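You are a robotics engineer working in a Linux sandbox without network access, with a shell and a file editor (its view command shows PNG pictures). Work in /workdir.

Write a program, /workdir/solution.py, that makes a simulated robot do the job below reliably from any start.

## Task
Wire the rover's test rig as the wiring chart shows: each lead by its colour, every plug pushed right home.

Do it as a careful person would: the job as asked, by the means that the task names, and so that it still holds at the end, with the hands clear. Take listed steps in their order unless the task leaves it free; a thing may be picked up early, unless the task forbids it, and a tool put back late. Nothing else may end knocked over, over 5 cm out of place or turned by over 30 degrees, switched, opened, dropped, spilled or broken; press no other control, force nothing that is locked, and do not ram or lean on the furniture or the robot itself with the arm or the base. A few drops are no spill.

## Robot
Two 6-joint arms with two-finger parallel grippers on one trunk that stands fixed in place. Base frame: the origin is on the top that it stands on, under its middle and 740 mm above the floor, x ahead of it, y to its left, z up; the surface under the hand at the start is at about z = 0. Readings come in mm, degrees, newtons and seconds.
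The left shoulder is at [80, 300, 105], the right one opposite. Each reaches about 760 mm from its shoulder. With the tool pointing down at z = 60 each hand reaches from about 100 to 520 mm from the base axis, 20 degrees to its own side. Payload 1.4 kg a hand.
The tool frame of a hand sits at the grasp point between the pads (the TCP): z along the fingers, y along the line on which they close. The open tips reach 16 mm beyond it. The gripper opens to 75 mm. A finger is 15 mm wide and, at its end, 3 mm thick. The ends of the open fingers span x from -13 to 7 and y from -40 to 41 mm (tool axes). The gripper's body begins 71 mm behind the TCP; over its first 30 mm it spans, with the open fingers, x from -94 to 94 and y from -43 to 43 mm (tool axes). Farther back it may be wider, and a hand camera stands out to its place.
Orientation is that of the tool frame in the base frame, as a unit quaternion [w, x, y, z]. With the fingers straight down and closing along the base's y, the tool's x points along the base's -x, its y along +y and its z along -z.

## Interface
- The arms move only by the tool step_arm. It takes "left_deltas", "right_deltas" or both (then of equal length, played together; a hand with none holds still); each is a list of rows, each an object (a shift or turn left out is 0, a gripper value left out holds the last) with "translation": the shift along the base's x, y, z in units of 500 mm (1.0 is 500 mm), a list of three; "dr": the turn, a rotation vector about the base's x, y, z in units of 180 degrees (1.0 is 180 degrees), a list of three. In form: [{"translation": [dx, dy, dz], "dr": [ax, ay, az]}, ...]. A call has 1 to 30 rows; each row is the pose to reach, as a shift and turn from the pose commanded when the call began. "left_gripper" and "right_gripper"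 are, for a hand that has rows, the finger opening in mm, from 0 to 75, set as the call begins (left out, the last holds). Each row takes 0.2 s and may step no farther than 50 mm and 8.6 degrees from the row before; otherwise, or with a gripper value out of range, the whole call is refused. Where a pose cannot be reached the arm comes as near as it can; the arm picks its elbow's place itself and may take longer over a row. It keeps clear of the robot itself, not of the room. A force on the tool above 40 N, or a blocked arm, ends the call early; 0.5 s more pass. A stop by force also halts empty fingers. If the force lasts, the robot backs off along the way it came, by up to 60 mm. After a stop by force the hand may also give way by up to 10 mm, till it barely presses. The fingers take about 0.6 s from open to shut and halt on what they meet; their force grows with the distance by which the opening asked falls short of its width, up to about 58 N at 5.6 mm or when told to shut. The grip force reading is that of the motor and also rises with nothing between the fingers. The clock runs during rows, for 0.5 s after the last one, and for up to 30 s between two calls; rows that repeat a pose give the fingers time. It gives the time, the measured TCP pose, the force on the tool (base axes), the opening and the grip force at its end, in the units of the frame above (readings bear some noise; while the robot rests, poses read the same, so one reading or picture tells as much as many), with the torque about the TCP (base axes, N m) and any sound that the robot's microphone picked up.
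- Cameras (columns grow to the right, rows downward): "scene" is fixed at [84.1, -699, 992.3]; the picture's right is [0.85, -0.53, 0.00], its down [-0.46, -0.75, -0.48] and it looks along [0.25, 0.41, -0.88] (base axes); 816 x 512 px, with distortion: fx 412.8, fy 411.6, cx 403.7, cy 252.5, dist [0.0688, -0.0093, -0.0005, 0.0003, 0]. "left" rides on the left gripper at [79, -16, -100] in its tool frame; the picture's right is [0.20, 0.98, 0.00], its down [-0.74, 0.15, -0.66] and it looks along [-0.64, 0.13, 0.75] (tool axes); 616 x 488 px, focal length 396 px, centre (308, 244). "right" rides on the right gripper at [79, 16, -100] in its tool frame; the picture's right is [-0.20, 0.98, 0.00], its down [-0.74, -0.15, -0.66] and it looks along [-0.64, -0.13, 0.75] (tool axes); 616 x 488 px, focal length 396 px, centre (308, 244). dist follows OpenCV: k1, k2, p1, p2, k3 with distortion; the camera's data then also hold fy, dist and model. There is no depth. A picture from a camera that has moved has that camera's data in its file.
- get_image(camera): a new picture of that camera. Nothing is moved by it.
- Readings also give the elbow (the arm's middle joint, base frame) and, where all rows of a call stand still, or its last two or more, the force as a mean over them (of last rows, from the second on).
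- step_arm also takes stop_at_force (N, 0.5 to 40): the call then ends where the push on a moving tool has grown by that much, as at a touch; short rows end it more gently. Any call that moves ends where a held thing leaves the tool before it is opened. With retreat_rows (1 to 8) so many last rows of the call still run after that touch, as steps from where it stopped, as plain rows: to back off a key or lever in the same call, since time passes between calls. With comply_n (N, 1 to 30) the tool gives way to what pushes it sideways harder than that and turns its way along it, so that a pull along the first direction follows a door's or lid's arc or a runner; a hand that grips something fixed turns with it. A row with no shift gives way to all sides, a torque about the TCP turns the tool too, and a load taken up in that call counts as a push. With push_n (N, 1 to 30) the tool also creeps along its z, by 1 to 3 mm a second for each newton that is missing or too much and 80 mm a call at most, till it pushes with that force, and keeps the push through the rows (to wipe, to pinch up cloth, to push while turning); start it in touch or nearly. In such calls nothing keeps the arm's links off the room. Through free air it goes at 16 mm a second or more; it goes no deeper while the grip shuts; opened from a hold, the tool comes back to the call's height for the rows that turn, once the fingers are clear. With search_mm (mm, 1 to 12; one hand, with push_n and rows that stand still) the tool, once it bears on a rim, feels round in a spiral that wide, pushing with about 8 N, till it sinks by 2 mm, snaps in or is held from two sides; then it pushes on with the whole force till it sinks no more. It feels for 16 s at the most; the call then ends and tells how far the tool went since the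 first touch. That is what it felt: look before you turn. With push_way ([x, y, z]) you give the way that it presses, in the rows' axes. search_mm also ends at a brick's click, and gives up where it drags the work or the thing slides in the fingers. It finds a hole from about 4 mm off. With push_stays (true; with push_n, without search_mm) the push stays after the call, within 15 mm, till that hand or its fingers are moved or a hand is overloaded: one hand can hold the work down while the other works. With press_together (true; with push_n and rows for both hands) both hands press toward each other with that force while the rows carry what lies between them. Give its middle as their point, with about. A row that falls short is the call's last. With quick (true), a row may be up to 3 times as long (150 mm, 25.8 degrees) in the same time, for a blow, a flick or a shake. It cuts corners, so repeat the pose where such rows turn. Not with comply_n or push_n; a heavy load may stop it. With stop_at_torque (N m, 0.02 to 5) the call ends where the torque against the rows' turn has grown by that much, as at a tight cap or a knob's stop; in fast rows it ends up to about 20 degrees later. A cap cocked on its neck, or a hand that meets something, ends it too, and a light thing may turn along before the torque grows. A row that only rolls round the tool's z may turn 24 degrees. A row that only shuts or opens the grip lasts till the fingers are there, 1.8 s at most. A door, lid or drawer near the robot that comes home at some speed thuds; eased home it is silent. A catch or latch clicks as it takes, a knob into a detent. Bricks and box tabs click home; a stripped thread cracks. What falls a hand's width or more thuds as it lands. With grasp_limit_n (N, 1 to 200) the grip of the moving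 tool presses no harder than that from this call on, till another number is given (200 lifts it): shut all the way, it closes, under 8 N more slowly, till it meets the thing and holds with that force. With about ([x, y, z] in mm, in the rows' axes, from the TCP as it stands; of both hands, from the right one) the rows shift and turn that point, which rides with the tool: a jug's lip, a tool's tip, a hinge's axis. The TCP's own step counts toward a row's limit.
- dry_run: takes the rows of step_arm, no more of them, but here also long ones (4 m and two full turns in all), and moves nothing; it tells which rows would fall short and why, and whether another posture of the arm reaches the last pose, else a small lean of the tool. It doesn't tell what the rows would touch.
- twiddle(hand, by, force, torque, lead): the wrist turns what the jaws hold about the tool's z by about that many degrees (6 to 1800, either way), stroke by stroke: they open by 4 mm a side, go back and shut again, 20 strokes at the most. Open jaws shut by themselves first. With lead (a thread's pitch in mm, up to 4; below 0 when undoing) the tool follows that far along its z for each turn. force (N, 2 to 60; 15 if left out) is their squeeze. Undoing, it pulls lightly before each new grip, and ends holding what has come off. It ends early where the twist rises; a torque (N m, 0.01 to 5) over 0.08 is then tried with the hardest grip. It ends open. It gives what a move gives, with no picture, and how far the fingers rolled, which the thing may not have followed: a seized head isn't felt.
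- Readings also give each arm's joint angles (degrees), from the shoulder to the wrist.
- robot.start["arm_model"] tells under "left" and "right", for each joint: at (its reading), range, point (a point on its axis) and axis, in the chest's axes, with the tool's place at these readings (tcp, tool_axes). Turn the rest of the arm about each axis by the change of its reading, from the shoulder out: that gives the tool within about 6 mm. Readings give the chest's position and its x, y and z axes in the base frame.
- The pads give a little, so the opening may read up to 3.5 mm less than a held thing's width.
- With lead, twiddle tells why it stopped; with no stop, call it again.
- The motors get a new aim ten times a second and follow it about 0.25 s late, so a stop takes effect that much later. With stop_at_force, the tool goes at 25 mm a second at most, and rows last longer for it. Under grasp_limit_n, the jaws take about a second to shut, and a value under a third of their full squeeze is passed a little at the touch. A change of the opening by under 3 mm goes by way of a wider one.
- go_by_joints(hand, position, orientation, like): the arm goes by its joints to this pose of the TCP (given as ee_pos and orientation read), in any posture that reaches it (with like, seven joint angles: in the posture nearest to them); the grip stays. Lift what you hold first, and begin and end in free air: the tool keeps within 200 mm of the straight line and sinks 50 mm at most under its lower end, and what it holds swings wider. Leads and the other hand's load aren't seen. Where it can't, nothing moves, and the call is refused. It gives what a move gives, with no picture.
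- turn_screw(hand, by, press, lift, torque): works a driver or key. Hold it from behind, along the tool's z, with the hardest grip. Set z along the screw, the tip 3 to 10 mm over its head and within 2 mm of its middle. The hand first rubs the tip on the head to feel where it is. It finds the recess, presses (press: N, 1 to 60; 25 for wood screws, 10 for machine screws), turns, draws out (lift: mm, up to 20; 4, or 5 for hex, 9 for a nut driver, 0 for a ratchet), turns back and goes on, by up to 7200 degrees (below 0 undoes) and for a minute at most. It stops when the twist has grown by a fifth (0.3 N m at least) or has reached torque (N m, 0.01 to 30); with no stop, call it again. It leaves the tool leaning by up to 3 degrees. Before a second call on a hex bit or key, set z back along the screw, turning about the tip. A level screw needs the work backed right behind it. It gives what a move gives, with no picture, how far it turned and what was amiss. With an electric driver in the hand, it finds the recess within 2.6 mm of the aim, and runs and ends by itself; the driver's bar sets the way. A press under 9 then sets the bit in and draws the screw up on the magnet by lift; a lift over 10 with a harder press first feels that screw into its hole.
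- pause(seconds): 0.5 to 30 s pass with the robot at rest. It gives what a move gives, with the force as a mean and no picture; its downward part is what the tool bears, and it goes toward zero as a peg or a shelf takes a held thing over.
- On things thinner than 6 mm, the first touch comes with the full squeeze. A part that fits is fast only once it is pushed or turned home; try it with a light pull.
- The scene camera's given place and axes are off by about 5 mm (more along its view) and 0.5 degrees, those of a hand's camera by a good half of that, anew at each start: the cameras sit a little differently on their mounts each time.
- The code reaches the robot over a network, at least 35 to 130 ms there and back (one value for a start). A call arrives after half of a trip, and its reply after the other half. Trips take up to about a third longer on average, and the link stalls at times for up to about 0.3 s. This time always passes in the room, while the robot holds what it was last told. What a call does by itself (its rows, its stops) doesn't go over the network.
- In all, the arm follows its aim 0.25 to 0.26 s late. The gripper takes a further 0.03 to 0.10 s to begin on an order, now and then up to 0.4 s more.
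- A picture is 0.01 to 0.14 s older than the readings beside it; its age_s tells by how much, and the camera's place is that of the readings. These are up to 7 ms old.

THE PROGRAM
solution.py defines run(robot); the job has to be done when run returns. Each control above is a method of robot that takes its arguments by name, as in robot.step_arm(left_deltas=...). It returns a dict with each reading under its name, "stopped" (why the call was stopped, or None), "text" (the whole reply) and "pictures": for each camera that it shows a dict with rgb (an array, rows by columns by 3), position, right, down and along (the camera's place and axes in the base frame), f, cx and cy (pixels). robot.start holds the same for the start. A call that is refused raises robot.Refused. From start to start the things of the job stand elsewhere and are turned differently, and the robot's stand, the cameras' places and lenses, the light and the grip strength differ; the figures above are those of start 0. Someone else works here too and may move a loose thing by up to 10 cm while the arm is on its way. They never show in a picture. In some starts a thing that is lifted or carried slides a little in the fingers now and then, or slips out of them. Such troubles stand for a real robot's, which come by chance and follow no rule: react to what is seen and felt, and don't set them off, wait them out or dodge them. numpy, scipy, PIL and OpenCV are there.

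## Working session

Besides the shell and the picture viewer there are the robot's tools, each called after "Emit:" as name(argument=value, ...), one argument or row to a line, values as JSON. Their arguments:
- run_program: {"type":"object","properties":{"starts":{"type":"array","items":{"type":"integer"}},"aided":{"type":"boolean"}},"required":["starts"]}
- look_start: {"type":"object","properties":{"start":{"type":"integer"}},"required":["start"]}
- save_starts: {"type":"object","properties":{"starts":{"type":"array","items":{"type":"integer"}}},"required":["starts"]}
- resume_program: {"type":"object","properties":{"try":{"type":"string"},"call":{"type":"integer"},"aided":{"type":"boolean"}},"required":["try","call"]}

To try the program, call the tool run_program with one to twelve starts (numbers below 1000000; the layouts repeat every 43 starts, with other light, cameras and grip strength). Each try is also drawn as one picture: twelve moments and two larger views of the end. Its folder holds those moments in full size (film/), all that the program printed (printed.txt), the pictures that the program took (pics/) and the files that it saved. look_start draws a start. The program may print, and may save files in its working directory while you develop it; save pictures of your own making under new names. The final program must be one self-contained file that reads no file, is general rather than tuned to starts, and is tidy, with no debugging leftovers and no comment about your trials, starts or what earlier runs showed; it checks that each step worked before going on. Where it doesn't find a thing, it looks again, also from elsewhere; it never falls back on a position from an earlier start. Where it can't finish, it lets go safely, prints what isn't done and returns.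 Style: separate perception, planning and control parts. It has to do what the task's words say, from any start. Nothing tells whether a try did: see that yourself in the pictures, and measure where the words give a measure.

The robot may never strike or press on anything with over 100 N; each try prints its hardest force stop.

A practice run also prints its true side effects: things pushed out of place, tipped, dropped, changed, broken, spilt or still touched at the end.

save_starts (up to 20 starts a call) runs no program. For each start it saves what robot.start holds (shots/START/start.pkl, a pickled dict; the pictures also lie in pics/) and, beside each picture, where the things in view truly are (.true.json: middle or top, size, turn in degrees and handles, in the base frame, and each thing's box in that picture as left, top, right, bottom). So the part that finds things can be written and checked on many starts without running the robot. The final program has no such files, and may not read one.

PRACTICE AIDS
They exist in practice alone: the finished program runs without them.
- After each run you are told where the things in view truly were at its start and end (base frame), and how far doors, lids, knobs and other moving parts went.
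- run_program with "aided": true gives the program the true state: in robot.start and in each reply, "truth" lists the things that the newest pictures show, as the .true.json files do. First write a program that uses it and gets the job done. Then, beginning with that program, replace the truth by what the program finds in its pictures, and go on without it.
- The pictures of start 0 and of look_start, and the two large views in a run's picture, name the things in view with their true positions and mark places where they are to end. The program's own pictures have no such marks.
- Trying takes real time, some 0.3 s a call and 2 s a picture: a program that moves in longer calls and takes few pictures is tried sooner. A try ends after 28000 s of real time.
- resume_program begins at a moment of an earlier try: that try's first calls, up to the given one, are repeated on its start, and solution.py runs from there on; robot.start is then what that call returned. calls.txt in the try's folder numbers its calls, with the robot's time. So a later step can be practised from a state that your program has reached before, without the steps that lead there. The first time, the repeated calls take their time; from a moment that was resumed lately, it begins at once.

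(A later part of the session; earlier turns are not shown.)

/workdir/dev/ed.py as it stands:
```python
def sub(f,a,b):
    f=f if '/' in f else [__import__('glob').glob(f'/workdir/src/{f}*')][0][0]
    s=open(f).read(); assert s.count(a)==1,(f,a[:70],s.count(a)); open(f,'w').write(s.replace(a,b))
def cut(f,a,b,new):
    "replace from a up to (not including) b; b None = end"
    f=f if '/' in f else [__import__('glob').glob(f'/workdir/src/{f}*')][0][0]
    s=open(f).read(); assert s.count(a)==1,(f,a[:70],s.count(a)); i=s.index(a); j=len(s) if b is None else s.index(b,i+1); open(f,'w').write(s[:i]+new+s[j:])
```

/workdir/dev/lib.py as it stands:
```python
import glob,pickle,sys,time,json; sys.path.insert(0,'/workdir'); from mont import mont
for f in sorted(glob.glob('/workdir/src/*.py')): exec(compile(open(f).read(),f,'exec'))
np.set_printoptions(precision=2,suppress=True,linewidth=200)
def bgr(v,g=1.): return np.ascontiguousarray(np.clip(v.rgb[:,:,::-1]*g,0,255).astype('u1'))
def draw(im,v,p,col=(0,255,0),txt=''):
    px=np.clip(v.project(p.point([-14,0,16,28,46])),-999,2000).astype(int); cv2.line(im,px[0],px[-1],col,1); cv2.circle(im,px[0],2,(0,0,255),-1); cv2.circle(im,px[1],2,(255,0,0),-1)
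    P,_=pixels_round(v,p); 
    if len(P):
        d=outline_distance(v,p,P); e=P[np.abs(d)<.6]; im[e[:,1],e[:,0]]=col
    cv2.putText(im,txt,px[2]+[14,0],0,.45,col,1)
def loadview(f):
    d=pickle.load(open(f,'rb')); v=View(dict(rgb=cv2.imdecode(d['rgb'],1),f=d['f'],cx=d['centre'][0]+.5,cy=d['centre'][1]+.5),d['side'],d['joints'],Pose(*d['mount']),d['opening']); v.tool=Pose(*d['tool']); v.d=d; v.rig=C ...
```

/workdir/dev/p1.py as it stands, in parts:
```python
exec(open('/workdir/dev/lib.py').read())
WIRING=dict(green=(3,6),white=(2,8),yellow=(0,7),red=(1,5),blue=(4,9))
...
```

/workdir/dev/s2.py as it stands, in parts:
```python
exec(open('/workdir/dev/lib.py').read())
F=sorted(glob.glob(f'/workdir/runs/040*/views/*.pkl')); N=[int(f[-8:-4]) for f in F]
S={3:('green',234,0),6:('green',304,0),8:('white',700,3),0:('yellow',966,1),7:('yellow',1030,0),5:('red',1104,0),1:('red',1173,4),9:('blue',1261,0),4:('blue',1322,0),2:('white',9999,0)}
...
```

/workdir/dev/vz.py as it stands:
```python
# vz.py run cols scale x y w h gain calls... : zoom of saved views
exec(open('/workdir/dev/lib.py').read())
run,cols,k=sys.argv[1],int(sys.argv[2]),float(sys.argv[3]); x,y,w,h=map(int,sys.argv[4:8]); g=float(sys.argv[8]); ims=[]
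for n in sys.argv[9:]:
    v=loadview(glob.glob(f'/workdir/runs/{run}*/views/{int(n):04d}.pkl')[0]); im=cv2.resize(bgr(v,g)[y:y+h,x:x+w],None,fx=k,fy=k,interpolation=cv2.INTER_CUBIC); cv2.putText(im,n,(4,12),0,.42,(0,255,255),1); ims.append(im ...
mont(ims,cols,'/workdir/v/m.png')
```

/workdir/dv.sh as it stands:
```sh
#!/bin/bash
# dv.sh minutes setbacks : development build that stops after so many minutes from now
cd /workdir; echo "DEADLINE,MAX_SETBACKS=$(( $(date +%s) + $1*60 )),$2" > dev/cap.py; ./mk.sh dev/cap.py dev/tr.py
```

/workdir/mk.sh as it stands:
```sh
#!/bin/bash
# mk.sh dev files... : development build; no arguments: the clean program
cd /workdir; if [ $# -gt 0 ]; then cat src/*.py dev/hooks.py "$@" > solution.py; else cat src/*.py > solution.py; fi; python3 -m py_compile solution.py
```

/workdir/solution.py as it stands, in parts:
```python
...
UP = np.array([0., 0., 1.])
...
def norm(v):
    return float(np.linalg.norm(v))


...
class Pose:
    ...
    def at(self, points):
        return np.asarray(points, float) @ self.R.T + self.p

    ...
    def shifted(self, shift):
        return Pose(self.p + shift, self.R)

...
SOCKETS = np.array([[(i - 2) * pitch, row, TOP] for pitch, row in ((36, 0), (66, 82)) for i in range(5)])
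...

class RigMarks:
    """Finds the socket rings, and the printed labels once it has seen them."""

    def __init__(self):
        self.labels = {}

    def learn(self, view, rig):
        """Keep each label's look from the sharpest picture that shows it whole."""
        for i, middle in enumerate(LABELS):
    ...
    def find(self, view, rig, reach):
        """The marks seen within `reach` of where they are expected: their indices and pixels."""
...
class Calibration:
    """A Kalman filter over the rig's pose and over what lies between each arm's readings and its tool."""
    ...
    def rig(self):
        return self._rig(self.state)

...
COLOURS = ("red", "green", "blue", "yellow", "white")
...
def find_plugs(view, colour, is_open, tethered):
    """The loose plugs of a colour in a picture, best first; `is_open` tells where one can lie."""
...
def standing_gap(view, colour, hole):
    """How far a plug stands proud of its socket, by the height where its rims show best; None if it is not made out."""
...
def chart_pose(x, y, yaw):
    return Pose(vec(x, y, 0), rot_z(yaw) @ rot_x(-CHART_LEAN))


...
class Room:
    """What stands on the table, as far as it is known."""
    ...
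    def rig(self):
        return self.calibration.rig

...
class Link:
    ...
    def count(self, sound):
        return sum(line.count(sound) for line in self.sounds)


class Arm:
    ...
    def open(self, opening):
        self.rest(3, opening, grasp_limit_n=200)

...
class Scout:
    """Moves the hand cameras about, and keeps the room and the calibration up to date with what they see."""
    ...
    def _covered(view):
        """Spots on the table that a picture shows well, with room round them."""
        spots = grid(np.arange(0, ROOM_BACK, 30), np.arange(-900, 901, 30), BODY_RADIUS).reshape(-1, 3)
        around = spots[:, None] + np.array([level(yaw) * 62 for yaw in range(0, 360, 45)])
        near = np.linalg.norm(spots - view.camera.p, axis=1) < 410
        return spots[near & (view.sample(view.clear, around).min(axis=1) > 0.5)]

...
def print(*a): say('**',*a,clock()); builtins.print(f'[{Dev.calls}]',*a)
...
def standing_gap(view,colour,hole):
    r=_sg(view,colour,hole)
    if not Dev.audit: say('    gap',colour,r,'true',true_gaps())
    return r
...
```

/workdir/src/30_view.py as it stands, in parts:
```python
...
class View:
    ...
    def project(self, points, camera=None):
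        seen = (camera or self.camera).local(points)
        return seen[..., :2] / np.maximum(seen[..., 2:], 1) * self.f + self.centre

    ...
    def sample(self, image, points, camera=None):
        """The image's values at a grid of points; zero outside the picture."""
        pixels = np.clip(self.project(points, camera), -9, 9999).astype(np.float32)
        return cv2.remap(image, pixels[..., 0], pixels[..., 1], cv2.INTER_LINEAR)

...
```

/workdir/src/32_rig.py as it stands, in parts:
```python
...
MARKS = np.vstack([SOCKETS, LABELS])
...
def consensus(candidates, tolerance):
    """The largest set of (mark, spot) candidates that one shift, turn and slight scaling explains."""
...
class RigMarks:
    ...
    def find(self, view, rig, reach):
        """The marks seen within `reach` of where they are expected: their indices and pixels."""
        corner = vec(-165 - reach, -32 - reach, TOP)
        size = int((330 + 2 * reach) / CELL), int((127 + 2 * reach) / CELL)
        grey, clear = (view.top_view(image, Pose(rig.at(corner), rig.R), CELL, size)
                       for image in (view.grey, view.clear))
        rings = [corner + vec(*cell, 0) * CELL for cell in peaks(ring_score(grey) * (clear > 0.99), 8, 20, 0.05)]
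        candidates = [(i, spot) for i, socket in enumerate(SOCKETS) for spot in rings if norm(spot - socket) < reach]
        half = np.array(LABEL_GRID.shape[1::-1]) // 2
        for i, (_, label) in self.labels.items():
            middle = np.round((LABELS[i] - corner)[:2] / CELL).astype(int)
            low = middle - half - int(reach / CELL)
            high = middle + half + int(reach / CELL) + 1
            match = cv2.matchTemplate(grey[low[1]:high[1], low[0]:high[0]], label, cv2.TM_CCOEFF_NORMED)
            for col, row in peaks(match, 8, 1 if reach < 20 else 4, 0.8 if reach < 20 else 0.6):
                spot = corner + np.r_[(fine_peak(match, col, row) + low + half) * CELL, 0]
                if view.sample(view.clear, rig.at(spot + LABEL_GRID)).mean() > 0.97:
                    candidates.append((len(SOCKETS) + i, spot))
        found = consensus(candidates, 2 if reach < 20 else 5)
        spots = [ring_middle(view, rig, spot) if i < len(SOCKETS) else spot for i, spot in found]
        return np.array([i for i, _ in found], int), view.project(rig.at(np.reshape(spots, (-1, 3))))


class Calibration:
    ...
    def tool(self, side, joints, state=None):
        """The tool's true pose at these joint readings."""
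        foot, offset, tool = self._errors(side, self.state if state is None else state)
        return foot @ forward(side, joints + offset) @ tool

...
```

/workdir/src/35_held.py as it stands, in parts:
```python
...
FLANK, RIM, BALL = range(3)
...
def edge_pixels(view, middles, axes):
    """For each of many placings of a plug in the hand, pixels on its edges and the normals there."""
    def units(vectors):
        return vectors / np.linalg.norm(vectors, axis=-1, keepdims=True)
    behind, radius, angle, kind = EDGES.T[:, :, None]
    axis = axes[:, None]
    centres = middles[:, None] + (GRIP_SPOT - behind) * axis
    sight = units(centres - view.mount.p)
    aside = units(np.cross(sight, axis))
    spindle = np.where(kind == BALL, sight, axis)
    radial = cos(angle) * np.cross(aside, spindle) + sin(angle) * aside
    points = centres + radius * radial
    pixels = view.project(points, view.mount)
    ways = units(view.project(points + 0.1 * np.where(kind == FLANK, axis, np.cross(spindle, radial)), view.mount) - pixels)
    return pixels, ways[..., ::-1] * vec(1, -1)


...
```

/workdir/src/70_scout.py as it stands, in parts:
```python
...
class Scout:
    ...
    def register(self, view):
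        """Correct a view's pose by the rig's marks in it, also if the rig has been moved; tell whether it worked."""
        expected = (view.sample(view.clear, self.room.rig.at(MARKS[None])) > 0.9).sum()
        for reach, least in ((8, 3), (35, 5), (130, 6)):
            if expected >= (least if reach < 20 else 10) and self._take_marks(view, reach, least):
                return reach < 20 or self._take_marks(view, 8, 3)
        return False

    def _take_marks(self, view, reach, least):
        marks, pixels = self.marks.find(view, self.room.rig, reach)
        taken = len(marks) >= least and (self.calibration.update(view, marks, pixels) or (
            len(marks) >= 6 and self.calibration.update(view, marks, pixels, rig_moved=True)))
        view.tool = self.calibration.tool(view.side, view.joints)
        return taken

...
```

```bash
cd /workdir; cat > dev/lint.py <<'E'
import ast,builtins,sys,re
src=open('/workdir/solution.py').read(); T=ast.parse(src)
defs=set(dir(builtins))
for n in ast.walk(T):
    if isinstance(n,(ast.FunctionDef,ast.ClassDef)): defs.add(n.name)
    elif isinstance(n,ast.Name) and isinstance(n.ctx,ast.Store): defs.add(n.id)
    elif isinstance(n,ast.arg): defs.add(n.arg)
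    elif isinstance(n,ast.alias): defs.add((n.asname or n.name).split('.')[0])
    elif isinstance(n,ast.ExceptHandler) and n.name: defs.add(n.name)
print('undefined',{n.id for n in ast.walk(T) if isinstance(n,ast.Name) and n.id not in defs})
words=re.findall(r'\w+',src)
tops=[n.name for n in ast.walk(T) if isinstance(n,(ast.FunctionDef,ast.ClassDef))]+[x.id for n in T.body if isinstance(n,ast.Assign) for t in n.targets for x in ast.walk(t) if isinstance(x,ast.Name)]
print('unused',[t for t in tops if words.count(t)<2 and not t.startswith('__')])
import numpy,cv2
known=defs|{n.attr for n in ast.walk(T) if isinstance(n,ast.Attribute) and isinstance(n.ctx,ast.Store)}|set(dir(numpy))|set(dir(numpy.ndarray))|set(dir(cv2))|set(dir(dict))|set(dir(list))|set(dir(str))|set(dir(numpy.linalg))
print('attrs',{n.attr for n in ast.walk(T) if isinstance(n,ast.Attribute) and n.attr not in known})
print('long',[i+1 for i,l in enumerate(src.splitlines()) if len(l)>120], len(src.splitlines()))
E
./mk.sh; python3 dev/lint.py; cat > dev/t8.py <<'E'
exec(open('/workdir/dev/lib.py').read())
old={}
for f in sorted(glob.glob('/tmp/src_040/[123]*.py')): exec(open(f).read(),old)
L=lambda n:loadview(glob.glob('/workdir/runs/040*/views/%04d.pkl'%n)[0])
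M=RigMarks(); O=old['RigMarks'](); v=L(13); M.learn(v,v.rig); O.learn(v,v.rig)
for n in (15,220,1155,1328):
  for reach in (8,35):
    v=L(n); a,b=M.find(v,v.rig,reach),O.find(v,v.rig,reach); A,B=dict(zip(*a)),dict(zip(*b)); print(n,len(A),len(B),max([norm(A[k]-B[k]) for k in A if k in B]+[0]))
v=L(31); print(len(Scout._covered(v)))
cal=Calibration(); cal.state=v.d['state']; room=Room(cal); room.chart=chart_pose(491.4,-234,-89).shifted(-5*UP)
for n in (31,33,36,38,41,43,1356,1396):
    v=L(n); print(n,[(c,p.middle.round(),round(p.score,2)) for c in COLOURS for p in find_plugs(v,c,room.is_open,False)])
v=L(1328); print([standing_gap(v,c,v.rig.at(SOCKETS[k])) for k,c in {3:'green',6:'green',8:'white',7:'yellow',9:'blue'}.items()])
E
python3 dev/t8.py; python3 dev/p1.py 0 1 6 7 | cut -c1-400
```

```text
undefined set()
unused []
attrs {'as_matrix', 'default_rng', 'from_quat', 'Refused', 'from_matrix', 'as_rotvec'}
long [717] 2203
15 4 4 0.0
15 6 6 0.0001705057993194567
220 6 6 0.0
220 9 9 4.015394035156253e-06
1155 3 3 0.0
1155 3 3 0.0
1328 0 0 0
1328 0 0 0
29
31 [('green', array([ 338., -569.,    5.]), 0.84), ('green', array([ 626., -638.,    6.]), 0.76)]
33 [('green', array([ 629., -639.,    5.]), 0.79)]
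36 [('blue', array([435., 324.,   5.]), 0.83), ('yellow', array([469., 119.,   6.]), 0.82), ('white', array([580., 145.,   5.]), 0.68)]
38 [('blue', array([143., 266.,   4.]), 0.83), ('yellow', array([176., 115.,   3.]), 0.8)]
41 [('red', array([ 475., -498.,    7.]), 0.89), ('green', array([ 628., -641.,    5.]), 0.78)]
43 [('red', array([ 193., -593.,    6.]), 0.91), ('green', array([ 339., -571.,    4.]), 0.82)]
1356 []
1396 []
[None, None, None, None, 1.5]
0 g3 (-107,-125) t22 sw(150,-41, 90, 34)  0s | w8 (254,52) t22 sw(150,-41, 90, 34)  0s | y0 (-262,-3) t22 sw(-150,-41, 90, 34)  0s | r5 (-230,245) t22 sw(-135,-41, 90, 34)  0s | b9 (298,-10) t22 sw(150,-41, 90, 34)  0s
7 g3 (-112,-120) t22 sw(135,-41, 90, 29)  0s | w2 (-125,-143) t22 sw(-135,-41, 90, 34)  0s | y0 (-140,-177) t22 sw(-135,-41, 90, 34)  0s | r5 (-252,230) t22 sw(-150,-41, 90, 34)  0s | b4 (215,-125) t22 sw(150,-41, 90, 34)  0s
```

```bash
cd /workdir; python3 dev/vz.py 040 2 0.85 0 0 616 488 1.4 1155 1328 1307 1342; cat > dev/t8.py <<'E'
exec(open('/workdir/dev/lib.py').read())
F=sorted(glob.glob(f'/workdir/runs/040*/views/*.pkl')); N=[int(f[-8:-4]) for f in F]
def L(n):
    i=N.index(n); v=loadview(F[i]); cal=Calibration(); cal.state=pickle.load(open(F[i+1],'rb'))['state']; v.tool=cal.tool(v.side,v.joints); v.rig=cal.rig; return v
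M=RigMarks()
for n in (9,11,13,15,17,19): v=L(n); M.learn(v,v.rig)
for n in (206,220,278,289,387,398,450,478,757,770,1004,1014,1071,1084,1142,1155,1234,1245,1294,1307,1328):
    v=L(n); print(n,'expected',(v.sample(v.clear,v.rig.at(MARKS[None]))>.9).sum(),M.find(v,v.rig,8)[0],len(M.find(v,v.rig,35)[0]))
E
python3 dev/t8.py
```

```text
206 expected 21 [13 22 21 14 12 23 17 18 24  9  6  3  4  2  1  0] 18
220 expected 19 [13 24 14 12 11 19 18 23  9  4  7  6  2  1 17] 16
278 expected 11 [19 20 17 18  8  7  6  5] 8
289 expected 9 [20 19 17  5 18 15  7 16] 8
387 expected 9 [19 21 20 22 24 23  7  9  8] 9
398 expected 9 [19 22 20 24 21  9  7 23] 8
450 expected 22 [22 14 13 16 23 24 17 19  5  7  1  9  2  4 18] 15
478 expected 23 [ 5 23 15 10 16 14 12 11  9 13 17  4  0  1  2 24] 17
757 expected 22 [22 13 12 21 11 19  7 20  1] 14
770 expected 19 [22 19 20 21 15  5 16  7] 11
1004 expected 11 [21  7 22 19  9] 6
1014 expected 9 [19 21 17 18 22] 5
1071 expected 8 [ 5 17 16 18 15] 5
1084 expected 6 [17 15 18 16] 4
1142 expected 25 [23 10 14 21  9 24 12 13  4 22 15 16  2] 15
1155 expected 23 [10 23 13 21 12 15 24 16  4  2  9] 12
1234 expected 7 [24 22 23 21  9] 5
1245 expected 6 [22 21 23] 4
1294 expected 18 [14 12 13 24  4 23  2] 8
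1307 expected 17 [13 18 12 14 24  2] 8
1328 expected 9 [22 23 21 24] 5
```

View /workdir/v/m.png

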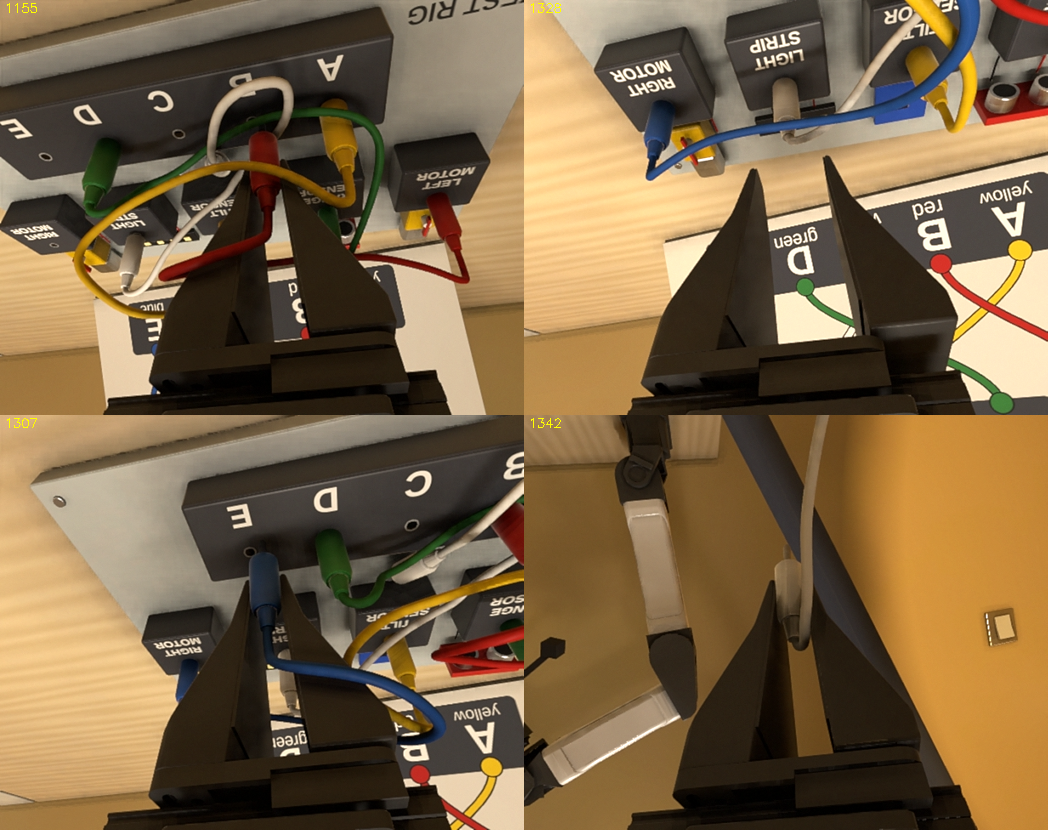

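```bash
cd /workdir; cat > /tmp/e4.py <<'E'
exec(open('/workdir/dev/ed.py').read())
sub('32_rig','''        found = consensus(candidates, 2 if reach < 20 else 5)
''','''        if reach < 20:
            found = consensus(candidates, 2) or [(i, spot) for i, spot in candidates if i >= len(SOCKETS)]
        else:
            found = consensus(candidates, 5)
''')
sub('70_scout','''        for reach, least in ((8, 3), (35, 5), (130, 6)):
            if expected >= (least if reach < 20 else 10) and self._take_marks(view, reach, least):
''','''        for reach, least in ((8, 3), (35, 5), (130, 6), (8, 1)):
            if expected >= (3 if reach < 20 else 10) and self._take_marks(view, reach, least):
''')
sub('35_held','''    ways = units(view.project(points + 0.1 * np.where(kind == FLANK, axis, np.cross(spindle, radial)), view.mount) - pixels)
''','''    tangents = np.where(kind == FLANK, axis, np.cross(spindle, radial))
    ways = units(view.project(points + 0.1 * tangents, view.mount) - pixels)
''')
E
python3 /tmp/e4.py; ./mk.sh; python3 dev/lint.py; sed -n '/^def consensus/,/^class RigMarks/p' src/32_rig.py | tail -8; ./dv.sh 95 6
```

```text
undefined set()
unused []
attrs {'Refused', 'from_matrix', 'as_matrix', 'as_rotvec', 'default_rng', 'from_quat'}
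long [] 2207
    if not sound.any():
        return []
    miss = np.abs(seen[a[sound], None] + factor[sound, None] * (model - model[a[sound], None]) - seen)
    best = miss[np.argmax(np.clip(1 - (miss / tolerance) ** 2, 0, 1).sum(axis=1))]
    return list({index[i]: candidates[i] for i in np.argsort(-best) if best[i] < tolerance}.values())


class RigMarks:
```

Emit:
run_program(
  starts=[0,1,2,3,4,5,6,7,8,9,10,11],
  aided=true,
)

```text
start 0: the program crashed; ended at 0 s after 0 calls; force stops 0; side effects: none; picture: runs/041_start0/film.png
truly, at the start (base frame, mm): yellow patch lead middle [283.0, 127.0, 3.0]; yellow jack plug middle [135.0, 84.0, 6.0], turned -74.0 degrees; yellow jack plug middle [429.0, 170.0, 6.0], turned -74.0 degrees; red patch lead middle [505.0, -508.0, 3.0]; red jack plug middle [360.0, -459.0, 6.0], turned -109.0 degrees; red jack plug middle [650.0, -558.0, 6.0], turned -109.0 degrees; white patch lead middle [458.0, 131.0, 3.0]; white jack plug middle [306.0, 152.0, 6.0], turned -100.0 degrees; white jack plug middle [610.0, 119.0, 6.0], turned -93.0 degrees; green patch lead middle [354.0, -533.0, 3.0]; green jack plug middle [201.0, -521.0, 6.0], turned -94.0 degrees; green jack plug middle [507.0, -543.0, 6.0], turned -94.0 degrees; blue patch lead middle [453.0, 267.0, 3.0]; blue jack plug middle [301.0, 274.0, 6.0], turned -92.0 degrees; blue jack plug middle [606.0, 262.0, 6.0], turned -92.0 degrees; test rig middle [316.0, -171.0, 22.0], turned -71.0 degrees
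truly, at the end (base frame, mm): yellow patch lead middle [283.0, 127.0, 3.0]; yellow jack plug middle [135.0, 84.0, 6.0], turned -74.0 degrees; yellow jack plug middle [429.0, 170.0, 6.0], turned -74.0 degrees; red patch lead middle [505.0, -508.0, 3.0]; red jack plug middle [360.0, -459.0, 6.0], turned -109.0 degrees; red jack plug middle [650.0, -558.0, 6.0], turned -109.0 degrees; white patch lead middle [458.0, 131.0, 3.0]; white jack plug middle [306.0, 152.0, 6.0], turned -100.0 degrees; white jack plug middle [610.0, 119.0, 6.0], turned -93.0 degrees; green patch lead middle [354.0, -533.0, 3.0]; green jack plug middle [201.0, -521.0, 6.0], turned -94.0 degrees; green jack plug middle [507.0, -543.0, 6.0], turned -94.0 degrees; blue patch lead middle [453.0, 267.0, 3.0]; blue jack plug middle [301.0, 274.0, 6.0], turned -92.0 degrees; blue jack plug middle [606.0, 262.0, 6.0], turned -92.0 degrees; test rig middle [316.0, -171.0, 22.0], turned -71.0 degrees
Traceback (most recent call last):
  File "solution.py", line 2309, in <module>
    after(Insertion,'_aim',lambda s,r,tip,goal,w: setattr(s,'note','aim %s h %.1f lean %.1f'%((s._landing(r,tip,goal[2])-goal)[:2],s._read(tip)[2]-goal[2],s.lean)))
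    ^^^^^
NameError: name 'after' is not defined. Did you mean: 'aiter'?

start 1: the program crashed; ended at 0 s after 0 calls; force stops 0; side effects: none; picture: runs/041_start1/film.png
truly, at the start (base frame, mm): yellow patch lead middle [280.0, 660.0, 4.0]; yellow jack plug middle [129.0, 680.0, 6.0], turned -101.0 degrees; yellow jack plug middle [432.0, 648.0, 6.0], turned -101.0 degrees; red patch lead middle [410.0, -141.0, 3.0]; red jack plug middle [258.0, -153.0, 6.0], turned -86.0 degrees; red jack plug middle [563.0, -130.0, 6.0], turned -86.0 degrees; white patch lead middle [305.0, 664.0, 3.0]; white jack plug middle [165.0, 724.0, 6.0], turned -105.0 degrees; white jack plug middle [442.0, 598.0, 6.0], turned -110.0 degrees; green patch lead middle [483.0, -250.0, 3.0]; green jack plug middle [631.0, -213.0, 6.0], turned -76.0 degrees; blue patch lead middle [466.0, 541.0, 3.0]; blue jack plug middle [319.0, 585.0, 6.0], turned -106.0 degrees; blue jack plug middle [613.0, 499.0, 6.0], turned -106.0 degrees
truly, at the end (base frame, mm): yellow patch lead middle [280.0, 660.0, 4.0]; yellow jack plug middle [129.0, 680.0, 6.0], turned -101.0 degrees; yellow jack plug middle [432.0, 648.0, 6.0], turned -101.0 degrees; red patch lead middle [410.0, -141.0, 3.0]; red jack plug middle [258.0, -153.0, 6.0], turned -86.0 degrees; red jack plug middle [563.0, -130.0, 6.0], turned -86.0 degrees; white patch lead middle [305.0, 664.0, 3.0]; white jack plug middle [165.0, 724.0, 6.0], turned -105.0 degrees; white jack plug middle [442.0, 598.0, 6.0], turned -110.0 degrees; green patch lead middle [483.0, -250.0, 3.0]; green jack plug middle [631.0, -213.0, 6.0], turned -76.0 degrees; blue patch lead middle [466.0, 541.0, 3.0]; blue jack plug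 middle [319.0, 585.0, 6.0], turned -106.0 degrees; blue jack plug middle [613.0, 499.0, 6.0], turned -106.0 degrees
Traceback (most recent call last):
  File "solution.py", line 2309, in <module>
    after(Insertion,'_aim',lambda s,r,tip,goal,w: setattr(s,'note','aim %s h %.1f lean %.1f'%((s._landing(r,tip,goal[2])-goal)[:2],s._read(tip)[2]-goal[2],s.lean)))
    ^^^^^
NameError: name 'after' is not defined. Did you mean: 'aiter'?

start 2: the program crashed; ended at 0 s after 0 calls; force stops 0; side effects: none; picture: runs/041_start2/film.png
truly, at the start (base frame, mm): yellow patch lead middle [314.0, 153.0, 3.0]; yellow jack plug middle [163.0, 178.0, 6.0], turned -99.0 degrees; yellow jack plug middle [465.0, 129.0, 6.0], turned -99.0 degrees; red patch lead middle [483.0, -635.0, 3.0]; red jack plug middle [331.0, -619.0, 6.0], turned -96.0 degrees; red jack plug middle [635.0, -652.0, 6.0], turned -96.0 degrees; white patch lead middle [453.0, 229.0, 3.0]; white jack plug middle [301.0, 216.0, 6.0], turned -85.0 degrees; white jack plug middle [605.0, 243.0, 6.0], turned -85.0 degrees; green patch lead middle [398.0, -607.0, 3.0]; green jack plug middle [255.0, -661.0, 6.0], turned -69.0 degrees; green jack plug middle [541.0, -552.0, 6.0], turned -69.0 degrees; blue patch lead middle [353.0, 322.0, 3.0]; blue jack plug middle [207.0, 368.0, 6.0], turned -108.0 degrees; blue jack plug middle [499.0, 276.0, 6.0], turned -108.0 degrees; test rig middle [328.0, -199.0, 22.0], turned -100.0 degrees
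truly, at the end (base frame, mm): yellow patch lead middle [314.0, 153.0, 3.0]; yellow jack plug middle [163.0, 178.0, 6.0], turned -99.0 degrees; yellow jack plug middle [465.0, 129.0, 6.0], turned -99.0 degrees; red patch lead middle [483.0, -635.0, 3.0]; red jack plug middle [331.0, -619.0, 6.0], turned -96.0 degrees; red jack plug middle [635.0, -652.0, 6.0], turned -96.0 degrees; white patch lead middle [453.0, 229.0, 3.0]; white jack plug middle [301.0, 216.0, 6.0], turned -85.0 degrees; white jack plug middle [605.0, 243.0, 6.0], turned -85.0 degrees; green patch lead middle [398.0, -607.0, 3.0]; green jack plug middle [255.0, -661.0, 6.0], turned -69.0 degrees; green jack plug middle [541.0, -552.0, 6.0], turned -69.0 degrees; blue patch lead middle [353.0, 322.0, 3.0]; blue jack plug middle [207.0, 368.0, 6.0], turned -108.0 degrees; blue jack plug middle [499.0, 276.0, 6.0], turned -108.0 degrees; test rig middle [328.0, -199.0, 22.0], turned -100.0 degrees
Traceback (most recent call last):
  File "solution.py", line 2309, in <module>
    after(Insertion,'_aim',lambda s,r,tip,goal,w: setattr(s,'note','aim %s h %.1f lean %.1f'%((s._landing(r,tip,goal[2])-goal)[:2],s._read(tip)[2]-goal[2],s.lean)))
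    ^^^^^
NameError: name 'after' is not defined. Did you mean: 'aiter'?

start 3: the program crashed; ended at 0 s after 0 calls; force stops 0; side effects: none; picture: runs/041_start3/film.png
truly, at the start (base frame, mm): yellow patch lead middle [374.0, 198.0, 3.0]; yellow jack plug middle [221.0, 194.0, 6.0], turned -88.0 degrees; yellow jack plug middle [527.0, 203.0, 6.0], turned -88.0 degrees; red patch lead middle [271.0, -514.0, 3.0]; red jack plug middle [124.0, -555.0, 6.0], turned -75.0 degrees; red jack plug middle [419.0, -475.0, 6.0], turned -76.0 degrees; white patch lead middle [371.0, 159.0, 3.0]; white jack plug middle [524.0, 167.0, 6.0], turned -87.0 degrees; green patch lead middle [477.0, -505.0, 3.0]; green jack plug middle [346.0, -577.0, 6.0], turned -49.0 degrees; green jack plug middle [625.0, -476.0, 6.0], turned -85.0 degrees; blue patch lead middle [274.0, 252.0, 3.0]; blue jack plug middle [133.0, 194.0, 6.0], turned -67.0 degrees; blue jack plug middle [415.0, 313.0, 6.0], turned -67.0 degrees; test rig middle [316.0, -122.0, 22.0], turned -99.0 degrees
truly, at the end (base frame, mm): yellow patch lead middle [374.0, 198.0, 3.0]; yellow jack plug middle [221.0, 194.0, 6.0], turned -88.0 degrees; yellow jack plug middle [527.0, 203.0, 6.0], turned -88.0 degrees; red patch lead middle [271.0, -514.0, 3.0]; red jack plug middle [124.0, -555.0, 6.0], turned -75.0 degrees; red jack plug middle [419.0, -475.0, 6.0], turned -76.0 degrees; white patch lead middle [371.0, 159.0, 3.0]; white jack plug middle [524.0, 167.0, 6.0], turned -87.0 degrees; green patch lead middle [477.0, -505.0, 3.0]; green jack plug middle [346.0, -577.0, 6.0], turned -49.0 degrees; green jack plug middle [625.0, -476.0, 6.0], turned -85.0 degrees; blue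 patch lead middle [274.0, 252.0, 3.0]; blue jack plug middle [133.0, 194.0, 6.0], turned -67.0 degrees; blue jack plug middle [415.0, 313.0, 6.0], turned -67.0 degrees; test rig middle [316.0, -122.0, 22.0], turned -99.0 degrees
Traceback (most recent call last):
  File "solution.py", line 2309, in <module>
    after(Insertion,'_aim',lambda s,r,tip,goal,w: setattr(s,'note','aim %s h %.1f lean %.1f'%((s._landing(r,tip,goal[2])-goal)[:2],s._read(tip)[2]-goal[2],s.lean)))
    ^^^^^
NameError: name 'after' is not defined. Did you mean: 'aiter'?

start 4: the program crashed; ended at 0 s after 0 calls; force stops 0; side effects: none; picture: runs/041_start4/film.png
truly, at the start (base frame, mm): yellow patch lead middle [337.0, 111.0, 3.0]; yellow jack plug middle [192.0, 157.0, 6.0], turned -106.0 degrees; yellow jack plug middle [485.0, 71.0, 6.0], turned -102.0 degrees; red patch lead middle [439.0, -668.0, 3.0]; red jack plug middle [295.0, -615.0, 6.0], turned -109.0 degrees; red jack plug middle [582.0, -721.0, 6.0], turned -110.0 degrees; white patch lead middle [354.0, 105.0, 4.0]; white jack plug middle [205.0, 70.0, 6.0], turned -77.0 degrees; white jack plug middle [502.0, 143.0, 6.0], turned -76.0 degrees; green patch lead middle [436.0, -654.0, 4.0]; green jack plug middle [293.0, -708.0, 6.0], turned -69.0 degrees; green jack plug middle [578.0, -598.0, 6.0], turned -69.0 degrees; blue patch lead middle [434.0, 288.0, 3.0]; blue jack plug middle [281.0, 300.0, 6.0], turned -94.0 degrees; blue jack plug middle [586.0, 276.0, 6.0], turned -94.0 degrees; test rig middle [312.0, -210.0, 22.0], turned -78.0 degrees
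truly, at the end (base frame, mm): yellow patch lead middle [337.0, 111.0, 3.0]; yellow jack plug middle [192.0, 157.0, 6.0], turned -106.0 degrees; yellow jack plug middle [485.0, 71.0, 6.0], turned -102.0 degrees; red patch lead middle [439.0, -668.0, 3.0]; red jack plug middle [295.0, -615.0, 6.0], turned -109.0 degrees; red jack plug middle [582.0, -721.0, 6.0], turned -110.0 degrees; white patch lead middle [354.0, 105.0, 4.0]; white jack plug middle [205.0, 70.0, 6.0], turned -77.0 degrees; white jack plug middle [502.0, 143.0, 6.0], turned -76.0 degrees; green patch lead middle [436.0, -654.0, 4.0]; green jack plug middle [293.0, -708.0, 6.0], turned -69.0 degrees; green jack plug middle [578.0, -598.0, 6.0], turned -69.0 degrees; blue patch lead middle [434.0, 288.0, 3.0]; blue jack plug middle [281.0, 300.0, 6.0], turned -94.0 degrees; blue jack plug middle [586.0, 276.0, 6.0], turned -94.0 degrees; test rig middle [312.0, -210.0, 22.0], turned -78.0 degrees
Traceback (most recent call last):
  File "solution.py", line 2309, in <module>
    after(Insertion,'_aim',lambda s,r,tip,goal,w: setattr(s,'note','aim %s h %.1f lean %.1f'%((s._landing(r,tip,goal[2])-goal)[:2],s._read(tip)[2]-goal[2],s.lean)))
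    ^^^^^
NameError: name 'after' is not defined. Did you mean: 'aiter'?

start 5: the program crashed; ended at 0 s after 0 calls; force stops 0; side effects: none; picture: runs/041_start5/film.png
truly, at the start (base frame, mm): yellow patch lead middle [406.0, 119.0, 3.0]; yellow jack plug middle [255.0, 146.0, 6.0], turned -100.0 degrees; yellow jack plug middle [557.0, 94.0, 6.0], turned -100.0 degrees; red patch lead middle [520.0, -623.0, 3.0]; red jack plug middle [369.0, -600.0, 6.0], turned -99.0 degrees; red jack plug middle [671.0, -647.0, 6.0], turned -99.0 degrees; white patch lead middle [285.0, 140.0, 3.0]; white jack plug middle [137.0, 102.0, 6.0], turned -75.0 degrees; white jack plug middle [432.0, 181.0, 6.0], turned -75.0 degrees; green patch lead middle [431.0, -572.0, 3.0]; green jack plug middle [285.0, -525.0, 6.0], turned -108.0 degrees; green jack plug middle [577.0, -618.0, 6.0], turned -108.0 degrees; blue patch lead middle [338.0, 280.0, 3.0]; blue jack plug middle [185.0, 275.0, 6.0], turned -88.0 degrees; blue jack plug middle [491.0, 285.0, 6.0], turned -88.0 degrees; test rig middle [360.0, -236.0, 22.0], turned -84.0 degrees
truly, at the end (base frame, mm): yellow patch lead middle [406.0, 119.0, 3.0]; yellow jack plug middle [255.0, 146.0, 6.0], turned -100.0 degrees; yellow jack plug middle [557.0, 94.0, 6.0], turned -100.0 degrees; red patch lead middle [520.0, -623.0, 3.0]; red jack plug middle [369.0, -600.0, 6.0], turned -99.0 degrees; red jack plug middle [671.0, -647.0, 6.0], turned -99.0 degrees; white patch lead middle [285.0, 140.0, 3.0]; white jack plug middle [137.0, 102.0, 6.0], turned -75.0 degrees; white jack plug middle [432.0, 181.0, 6.0], turned -75.0 degrees; green patch lead middle [431.0, -572.0, 3.0];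 green jack plug middle [285.0, -525.0, 6.0], turned -108.0 degrees; green jack plug middle [577.0, -618.0, 6.0], turned -108.0 degrees; blue patch lead middle [338.0, 280.0, 3.0]; blue jack plug middle [185.0, 275.0, 6.0], turned -88.0 degrees; blue jack plug middle [491.0, 285.0, 6.0], turned -88.0 degrees; test rig middle [360.0, -236.0, 22.0], turned -84.0 degrees
Traceback (most recent call last):
  File "solution.py", line 2309, in <module>
    after(Insertion,'_aim',lambda s,r,tip,goal,w: setattr(s,'note','aim %s h %.1f lean %.1f'%((s._landing(r,tip,goal[2])-goal)[:2],s._read(tip)[2]-goal[2],s.lean)))
    ^^^^^
NameError: name 'after' is not defined. Did you mean: 'aiter'?

start 6: the program crashed; ended at 0 s after 0 calls; force stops 0; side effects: none; picture: runs/041_start6/film.png
truly, at the start (base frame, mm): yellow patch lead middle [259.0, 650.0, 3.0]; yellow jack plug middle [106.0, 655.0, 6.0], turned -91.0 degrees; yellow jack plug middle [412.0, 647.0, 6.0], turned -91.0 degrees; red patch lead middle [257.0, -160.0, 3.0]; red jack plug middle [109.0, -168.0, 6.0], turned -72.0 degrees; red jack plug middle [397.0, -212.0, 6.0], turned -120.0 degrees; white patch lead middle [418.0, 490.0, 3.0]; white jack plug middle [275.0, 543.0, 6.0], turned -110.0 degrees; white jack plug middle [562.0, 438.0, 6.0], turned -110.0 degrees; green patch lead middle [294.0, -208.0, 5.0]; green jack plug middle [412.0, -117.0, 6.0], turned -48.0 degrees; blue patch lead middle [412.0, 665.0, 3.0]; blue jack plug middle [268.0, 717.0, 6.0], turned -110.0 degrees; blue jack plug middle [556.0, 614.0, 6.0], turned -110.0 degrees
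truly, at the end (base frame, mm): yellow patch lead middle [259.0, 650.0, 3.0]; yellow jack plug middle [106.0, 655.0, 6.0], turned -91.0 degrees; yellow jack plug middle [412.0, 647.0, 6.0], turned -91.0 degrees; red patch lead middle [257.0, -160.0, 3.0]; red jack plug middle [109.0, -168.0, 6.0], turned -72.0 degrees; red jack plug middle [397.0, -212.0, 6.0], turned -120.0 degrees; white patch lead middle [418.0, 490.0, 3.0]; white jack plug middle [275.0, 543.0, 6.0], turned -110.0 degrees; white jack plug middle [562.0, 438.0, 6.0], turned -110.0 degrees; green patch lead middle [294.0, -208.0, 5.0]; green jack plug middle [412.0, -117.0, 6.0], turned -48.0 degrees; blue patch lead middle [412.0, 665.0, 3.0]; blue jack plug middle [268.0, 717.0, 6.0], turned -110.0 degrees; blue jack plug middle [556.0, 614.0, 6.0], turned -110.0 degrees
Traceback (most recent call last):
  File "solution.py", line 2309, in <module>
    after(Insertion,'_aim',lambda s,r,tip,goal,w: setattr(s,'note','aim %s h %.1f lean %.1f'%((s._landing(r,tip,goal[2])-goal)[:2],s._read(tip)[2]-goal[2],s.lean)))
    ^^^^^
NameError: name 'after' is not defined. Did you mean: 'aiter'?

start 7: the program crashed; ended at 0 s after 0 calls; force stops 0; side effects: none; picture: runs/041_start7/film.png
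truly, at the start (base frame, mm): yellow patch lead middle [507.0, 186.0, 3.0]; yellow jack plug middle [365.0, 237.0, 6.0], turned -120.0 degrees; red patch lead middle [300.0, -644.0, 3.0]; red jack plug middle [147.0, -643.0, 6.0], turned -90.0 degrees; red jack plug middle [453.0, -646.0, 6.0], turned -90.0 degrees; white patch lead middle [350.0, 172.0, 3.0]; white jack plug middle [198.0, 188.0, 6.0], turned -96.0 degrees; white jack plug middle [503.0, 158.0, 6.0], turned -96.0 degrees; green patch lead middle [426.0, -530.0, 3.0]; green jack plug middle [279.0, -486.0, 6.0], turned -106.0 degrees; green jack plug middle [573.0, -572.0, 6.0], turned -106.0 degrees; blue patch lead middle [448.0, 308.0, 3.0]; blue jack plug middle [301.0, 265.0, 6.0], turned -74.0 degrees; blue jack plug middle [595.0, 352.0, 6.0], turned -74.0 degrees; test rig middle [308.0, -226.0, 22.0], turned -79.0 degrees
truly, at the end (base frame, mm): yellow patch lead middle [507.0, 186.0, 3.0]; yellow jack plug middle [365.0, 237.0, 6.0], turned -120.0 degrees; red patch lead middle [300.0, -644.0, 3.0]; red jack plug middle [147.0, -643.0, 6.0], turned -90.0 degrees; red jack plug middle [453.0, -646.0, 6.0], turned -90.0 degrees; white patch lead middle [350.0, 172.0, 3.0]; white jack plug middle [198.0, 188.0, 6.0], turned -96.0 degrees; white jack plug middle [503.0, 158.0, 6.0], turned -96.0 degrees; green patch lead middle [426.0, -530.0, 3.0]; green jack plug middle [279.0, -486.0, 6.0], turned -106.0 degrees; green jack plug middle [573.0, -572.0, 6.0], turned -106.0 degrees; blue patch lead middle [448.0, 308.0, 3.0]; blue jack plug middle [301.0, 265.0, 6.0], turned -74.0 degrees; blue jack plug middle [595.0, 352.0, 6.0], turned -74.0 degrees; test rig middle [308.0, -226.0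, 22.0], turned -79.0 degrees
Traceback (most recent call last):
  File "solution.py", line 2309, in <module>
    after(Insertion,'_aim',lambda s,r,tip,goal,w: setattr(s,'note','aim %s h %.1f lean %.1f'%((s._landing(r,tip,goal[2])-goal)[:2],s._read(tip)[2]-goal[2],s.lean)))
    ^^^^^
NameError: name 'after' is not defined. Did you mean: 'aiter'?

start 8: the program crashed; ended at 0 s after 0 calls; force stops 0; side effects: none; picture: runs/041_start8/film.png
truly, at the start (base frame, mm): yellow patch lead middle [285.0, 669.0, 3.0]; yellow jack plug middle [134.0, 692.0, 6.0], turned -98.0 degrees; yellow jack plug middle [437.0, 648.0, 6.0], turned -98.0 degrees; red patch lead middle [266.0, -181.0, 3.0]; red jack plug middle [116.0, -153.0, 6.0], turned -101.0 degrees; red jack plug middle [417.0, -205.0, 6.0], turned -98.0 degrees; white patch lead middle [488.0, 515.0, 3.0]; white jack plug middle [336.0, 531.0, 6.0], turned -90.0 degrees; white jack plug middle [636.0, 479.0, 6.0], turned -105.0 degrees; green patch lead middle [348.0, -234.0, 3.0]; green jack plug middle [498.0, -205.0, 6.0], turned -76.0 degrees; blue patch lead middle [317.0, 562.0, 3.0]; blue jack plug middle [166.0, 541.0, 6.0], turned -82.0 degrees; blue jack plug middle [469.0, 584.0, 6.0], turned -82.0 degrees; test rig middle [301.0, 211.0, 22.0], turned -78.0 degrees
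truly, at the end (base frame, mm): yellow patch lead middle [285.0, 669.0, 3.0]; yellow jack plug middle [134.0, 692.0, 6.0], turned -98.0 degrees; yellow jack plug middle [437.0, 648.0, 6.0], turned -98.0 degrees; red patch lead middle [266.0, -181.0, 3.0]; red jack plug middle [116.0, -153.0, 6.0], turned -101.0 degrees; red jack plug middle [417.0, -205.0, 6.0], turned -98.0 degrees; white patch lead middle [488.0, 515.0, 3.0]; white jack plug middle [336.0, 531.0, 6.0], turned -90.0 degrees; white jack plug middle [636.0, 479.0, 6.0], turned -105.0 degrees; green patch lead middle [348.0, -234.0, 3.0]; green jack plug middle [498.0, -205.0, 6.0], turned -76.0 degrees; blue patch lead middle [317.0, 562.0, 3.0]; blue jack plug middle [166.0, 541.0, 6.0], turned -82.0 degrees; blue jack plug middle [469.0, 584.0, 6.0], turned -82.0 degrees; test rig middle [301.0, 211.0, 22.0], turned -78.0 degrees
Traceback (most recent call last):
  File "solution.py", line 2309, in <module>
    after(Insertion,'_aim',lambda s,r,tip,goal,w: setattr(s,'note','aim %s h %.1f lean %.1f'%((s._landing(r,tip,goal[2])-goal)[:2],s._read(tip)[2]-goal[2],s.lean)))
    ^^^^^
NameError: name 'after' is not defined. Did you mean: 'aiter'?

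start 9: the program crashed; ended at 0 s after 0 calls; force stops 0; side effects: none; picture: runs/041_start9/film.png
truly, at the start (base frame, mm): yellow patch lead middle [507.0, 136.0, 3.0]; yellow jack plug middle [361.0, 184.0, 6.0], turned -108.0 degrees; red patch lead middle [411.0, -562.0, 3.0]; red jack plug middle [265.0, -607.0, 6.0], turned -73.0 degrees; red jack plug middle [558.0, -519.0, 6.0], turned -73.0 degrees; white patch lead middle [323.0, 129.0, 3.0]; white jack plug middle [170.0, 133.0, 6.0], turned -91.0 degrees; white jack plug middle [476.0, 127.0, 6.0], turned -91.0 degrees; green patch lead middle [328.0, -633.0, 3.0]; green jack plug middle [182.0, -677.0, 6.0], turned -73.0 degrees; green jack plug middle [475.0, -588.0, 6.0], turned -73.0 degrees; blue patch lead middle [273.0, 231.0, 3.0]; blue jack plug middle [123.0, 205.0, 6.0], turned -80.0 degrees; blue jack plug middle [424.0, 257.0, 6.0], turned -80.0 degrees; test rig middle [331.0, -187.0, 22.0], turned -110.0 degrees; wiring chart middle [604.0, -183.0, 133.0], turned -89.0 degrees
truly, at the end (base frame, mm): yellow patch lead middle [507.0, 136.0, 3.0]; yellow jack plug middle [361.0, 184.0, 6.0], turned -108.0 degrees; red patch lead middle [411.0, -562.0, 3.0]; red jack plug middle [265.0, -607.0, 6.0], turned -73.0 degrees; red jack plug middle [558.0, -519.0, 6.0], turned -73.0 degrees; white patch lead middle [323.0, 129.0, 3.0]; white jack plug middle [170.0, 133.0, 6.0], turned -91.0 degrees; white jack plug middle [476.0, 127.0, 6.0], turned -91.0 degrees; green patch lead middle [328.0, -633.0, 3.0]; green jack plug middle [182.0, -677.0, 6.0], turned -73.0 degrees; green jack plug middle [475.0, -588.0, 6.0], turned -73.0 degrees; blue patch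 lead middle [273.0, 231.0, 3.0]; blue jack plug middle [123.0, 205.0, 6.0], turned -80.0 degrees; blue jack plug middle [424.0, 257.0, 6.0], turned -80.0 degrees; test rig middle [331.0, -187.0, 22.0], turned -110.0 degrees; wiring chart middle [604.0, -183.0, 133.0], turned -89.0 degrees
Traceback (most recent call last):
  File "solution.py", line 2309, in <module>
    after(Insertion,'_aim',lambda s,r,tip,goal,w: setattr(s,'note','aim %s h %.1f lean %.1f'%((s._landing(r,tip,goal[2])-goal)[:2],s._read(tip)[2]-goal[2],s.lean)))
    ^^^^^
NameError: name 'after' is not defined. Did you mean: 'aiter'?

start 10: the program crashed; ended at 0 s after 0 calls; force stops 0; side effects: none; picture: runs/041_start10/film.png
truly, at the start (base frame, mm): yellow patch lead middle [510.0, 195.0, 3.0]; yellow jack plug middle [661.0, 218.0, 6.0], turned -82.0 degrees; red patch lead middle [447.0, -655.0, 4.0]; red jack plug middle [305.0, -708.0, 6.0], turned -77.0 degrees; red jack plug middle [589.0, -598.0, 6.0], turned -74.0 degrees; white patch lead middle [306.0, 221.0, 3.0]; white jack plug middle [153.0, 223.0, 6.0], turned -90.0 degrees; white jack plug middle [459.0, 220.0, 6.0], turned -90.0 degrees; green patch lead middle [439.0, -634.0, 3.0]; green jack plug middle [287.0, -613.0, 6.0], turned -95.0 degrees; green jack plug middle [590.0, -651.0, 6.0], turned -90.0 degrees; blue patch lead middle [405.0, 292.0, 3.0]; blue jack plug middle [252.0, 297.0, 6.0], turned -92.0 degrees; blue jack plug middle [558.0, 288.0, 6.0], turned -92.0 degrees; test rig middle [321.0, -187.0, 22.0], turned -88.0 degrees; wiring chart middle [573.0, -173.0, 133.0], turned -99.0 degrees
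truly, at the end (base frame, mm): yellow patch lead middle [510.0, 195.0, 3.0]; yellow jack plug middle [661.0, 218.0, 6.0], turned -82.0 degrees; red patch lead middle [447.0, -655.0, 4.0]; red jack plug middle [305.0, -708.0, 6.0], turned -77.0 degrees; red jack plug middle [589.0, -598.0, 6.0], turned -74.0 degrees; white patch lead middle [306.0, 221.0, 3.0]; white jack plug middle [153.0, 223.0, 6.0], turned -90.0 degrees; white jack plug middle [459.0, 220.0, 6.0], turned -90.0 degrees; green patch lead middle [439.0, -634.0, 3.0]; green jack plug middle [287.0, -613.0, 6.0], turned -95.0 degrees; green jack plug middle [590.0, -651.0, 6.0], turned -90.0 degrees; blue patch lead middle [405.0, 292.0, 3.0]; blue jack plug middle [252.0, 297.0, 6.0], turned -92.0 degrees; blue jack plug middle [558.0, 288.0, 6.0], turned -92.0 degrees; test rig middle [321.0, -187.0, 22.0], turned -88.0 degrees; wiring chart middle [573.0, -173.0, 133.0], turned -99.0 degrees
Traceback (most recent call last):
  File "solution.py", line 2309, in <module>
    after(Insertion,'_aim',lambda s,r,tip,goal,w: setattr(s,'note','aim %s h %.1f lean %.1f'%((s._landing(r,tip,goal[2])-goal)[:2],s._read(tip)[2]-goal[2],s.lean)))
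    ^^^^^
NameError: name 'after' is not defined. Did you mean: 'aiter'?

start 11: the program crashed; ended at 0 s after 0 calls; force stops 0; side effects: none; picture: runs/041_start11/film.png
truly, at the start (base frame, mm): yellow patch lead middle [274.0, 168.0, 3.0]; yellow jack plug middle [426.0, 155.0, 6.0], turned -95.0 degrees; red patch lead middle [379.0, -622.0, 3.0]; red jack plug middle [226.0, -626.0, 6.0], turned -89.0 degrees; red jack plug middle [532.0, -619.0, 6.0], turned -89.0 degrees; white patch lead middle [488.0, 151.0, 3.0]; white jack plug middle [339.0, 186.0, 6.0], turned -103.0 degrees; green patch lead middle [398.0, -541.0, 3.0]; green jack plug middle [246.0, -524.0, 6.0], turned -96.0 degrees; green jack plug middle [550.0, -557.0, 6.0], turned -96.0 degrees; blue patch lead middle [338.0, 321.0, 3.0]; blue jack plug middle [490.0, 342.0, 6.0], turned -82.0 degrees; wiring chart middle [576.0, -235.0, 133.0], turned -83.0 degrees; test rig middle [304.0, -181.0, 22.0], turned -80.0 degrees
truly, at the end (base frame, mm): yellow patch lead middle [274.0, 168.0, 3.0]; yellow jack plug middle [426.0, 155.0, 6.0], turned -95.0 degrees; red patch lead middle [379.0, -622.0, 3.0]; red jack plug middle [226.0, -626.0, 6.0], turned -89.0 degrees; red jack plug middle [532.0, -619.0, 6.0], turned -89.0 degrees; white patch lead middle [488.0, 151.0, 3.0]; white jack plug middle [339.0, 186.0, 6.0], turned -103.0 degrees; green patch lead middle [398.0, -541.0, 3.0]; green jack plug middle [246.0, -524.0, 6.0], turned -96.0 degrees; green jack plug middle [550.0, -557.0, 6.0], turned -96.0 degrees; blue patch lead middle [338.0, 321.0, 3.0]; blue jack plug middle [490.0, 342.0, 6.0], turned -82.0 degrees; wiring chart middle [576.0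, -235.0, 133.0], turned -83.0 degrees; test rig middle [304.0, -181.0, 22.0], turned -80.0 degrees
Traceback (most recent call last):
  File "solution.py", line 2309, in <module>
    after(Insertion,'_aim',lambda s,r,tip,goal,w: setattr(s,'note','aim %s h %.1f lean %.1f'%((s._landing(r,tip,goal[2])-goal)[:2],s._read(tip)[2]-goal[2],s.lean)))
    ^^^^^
NameError: name 'after' is not defined. Did you mean: 'aiter'?
```

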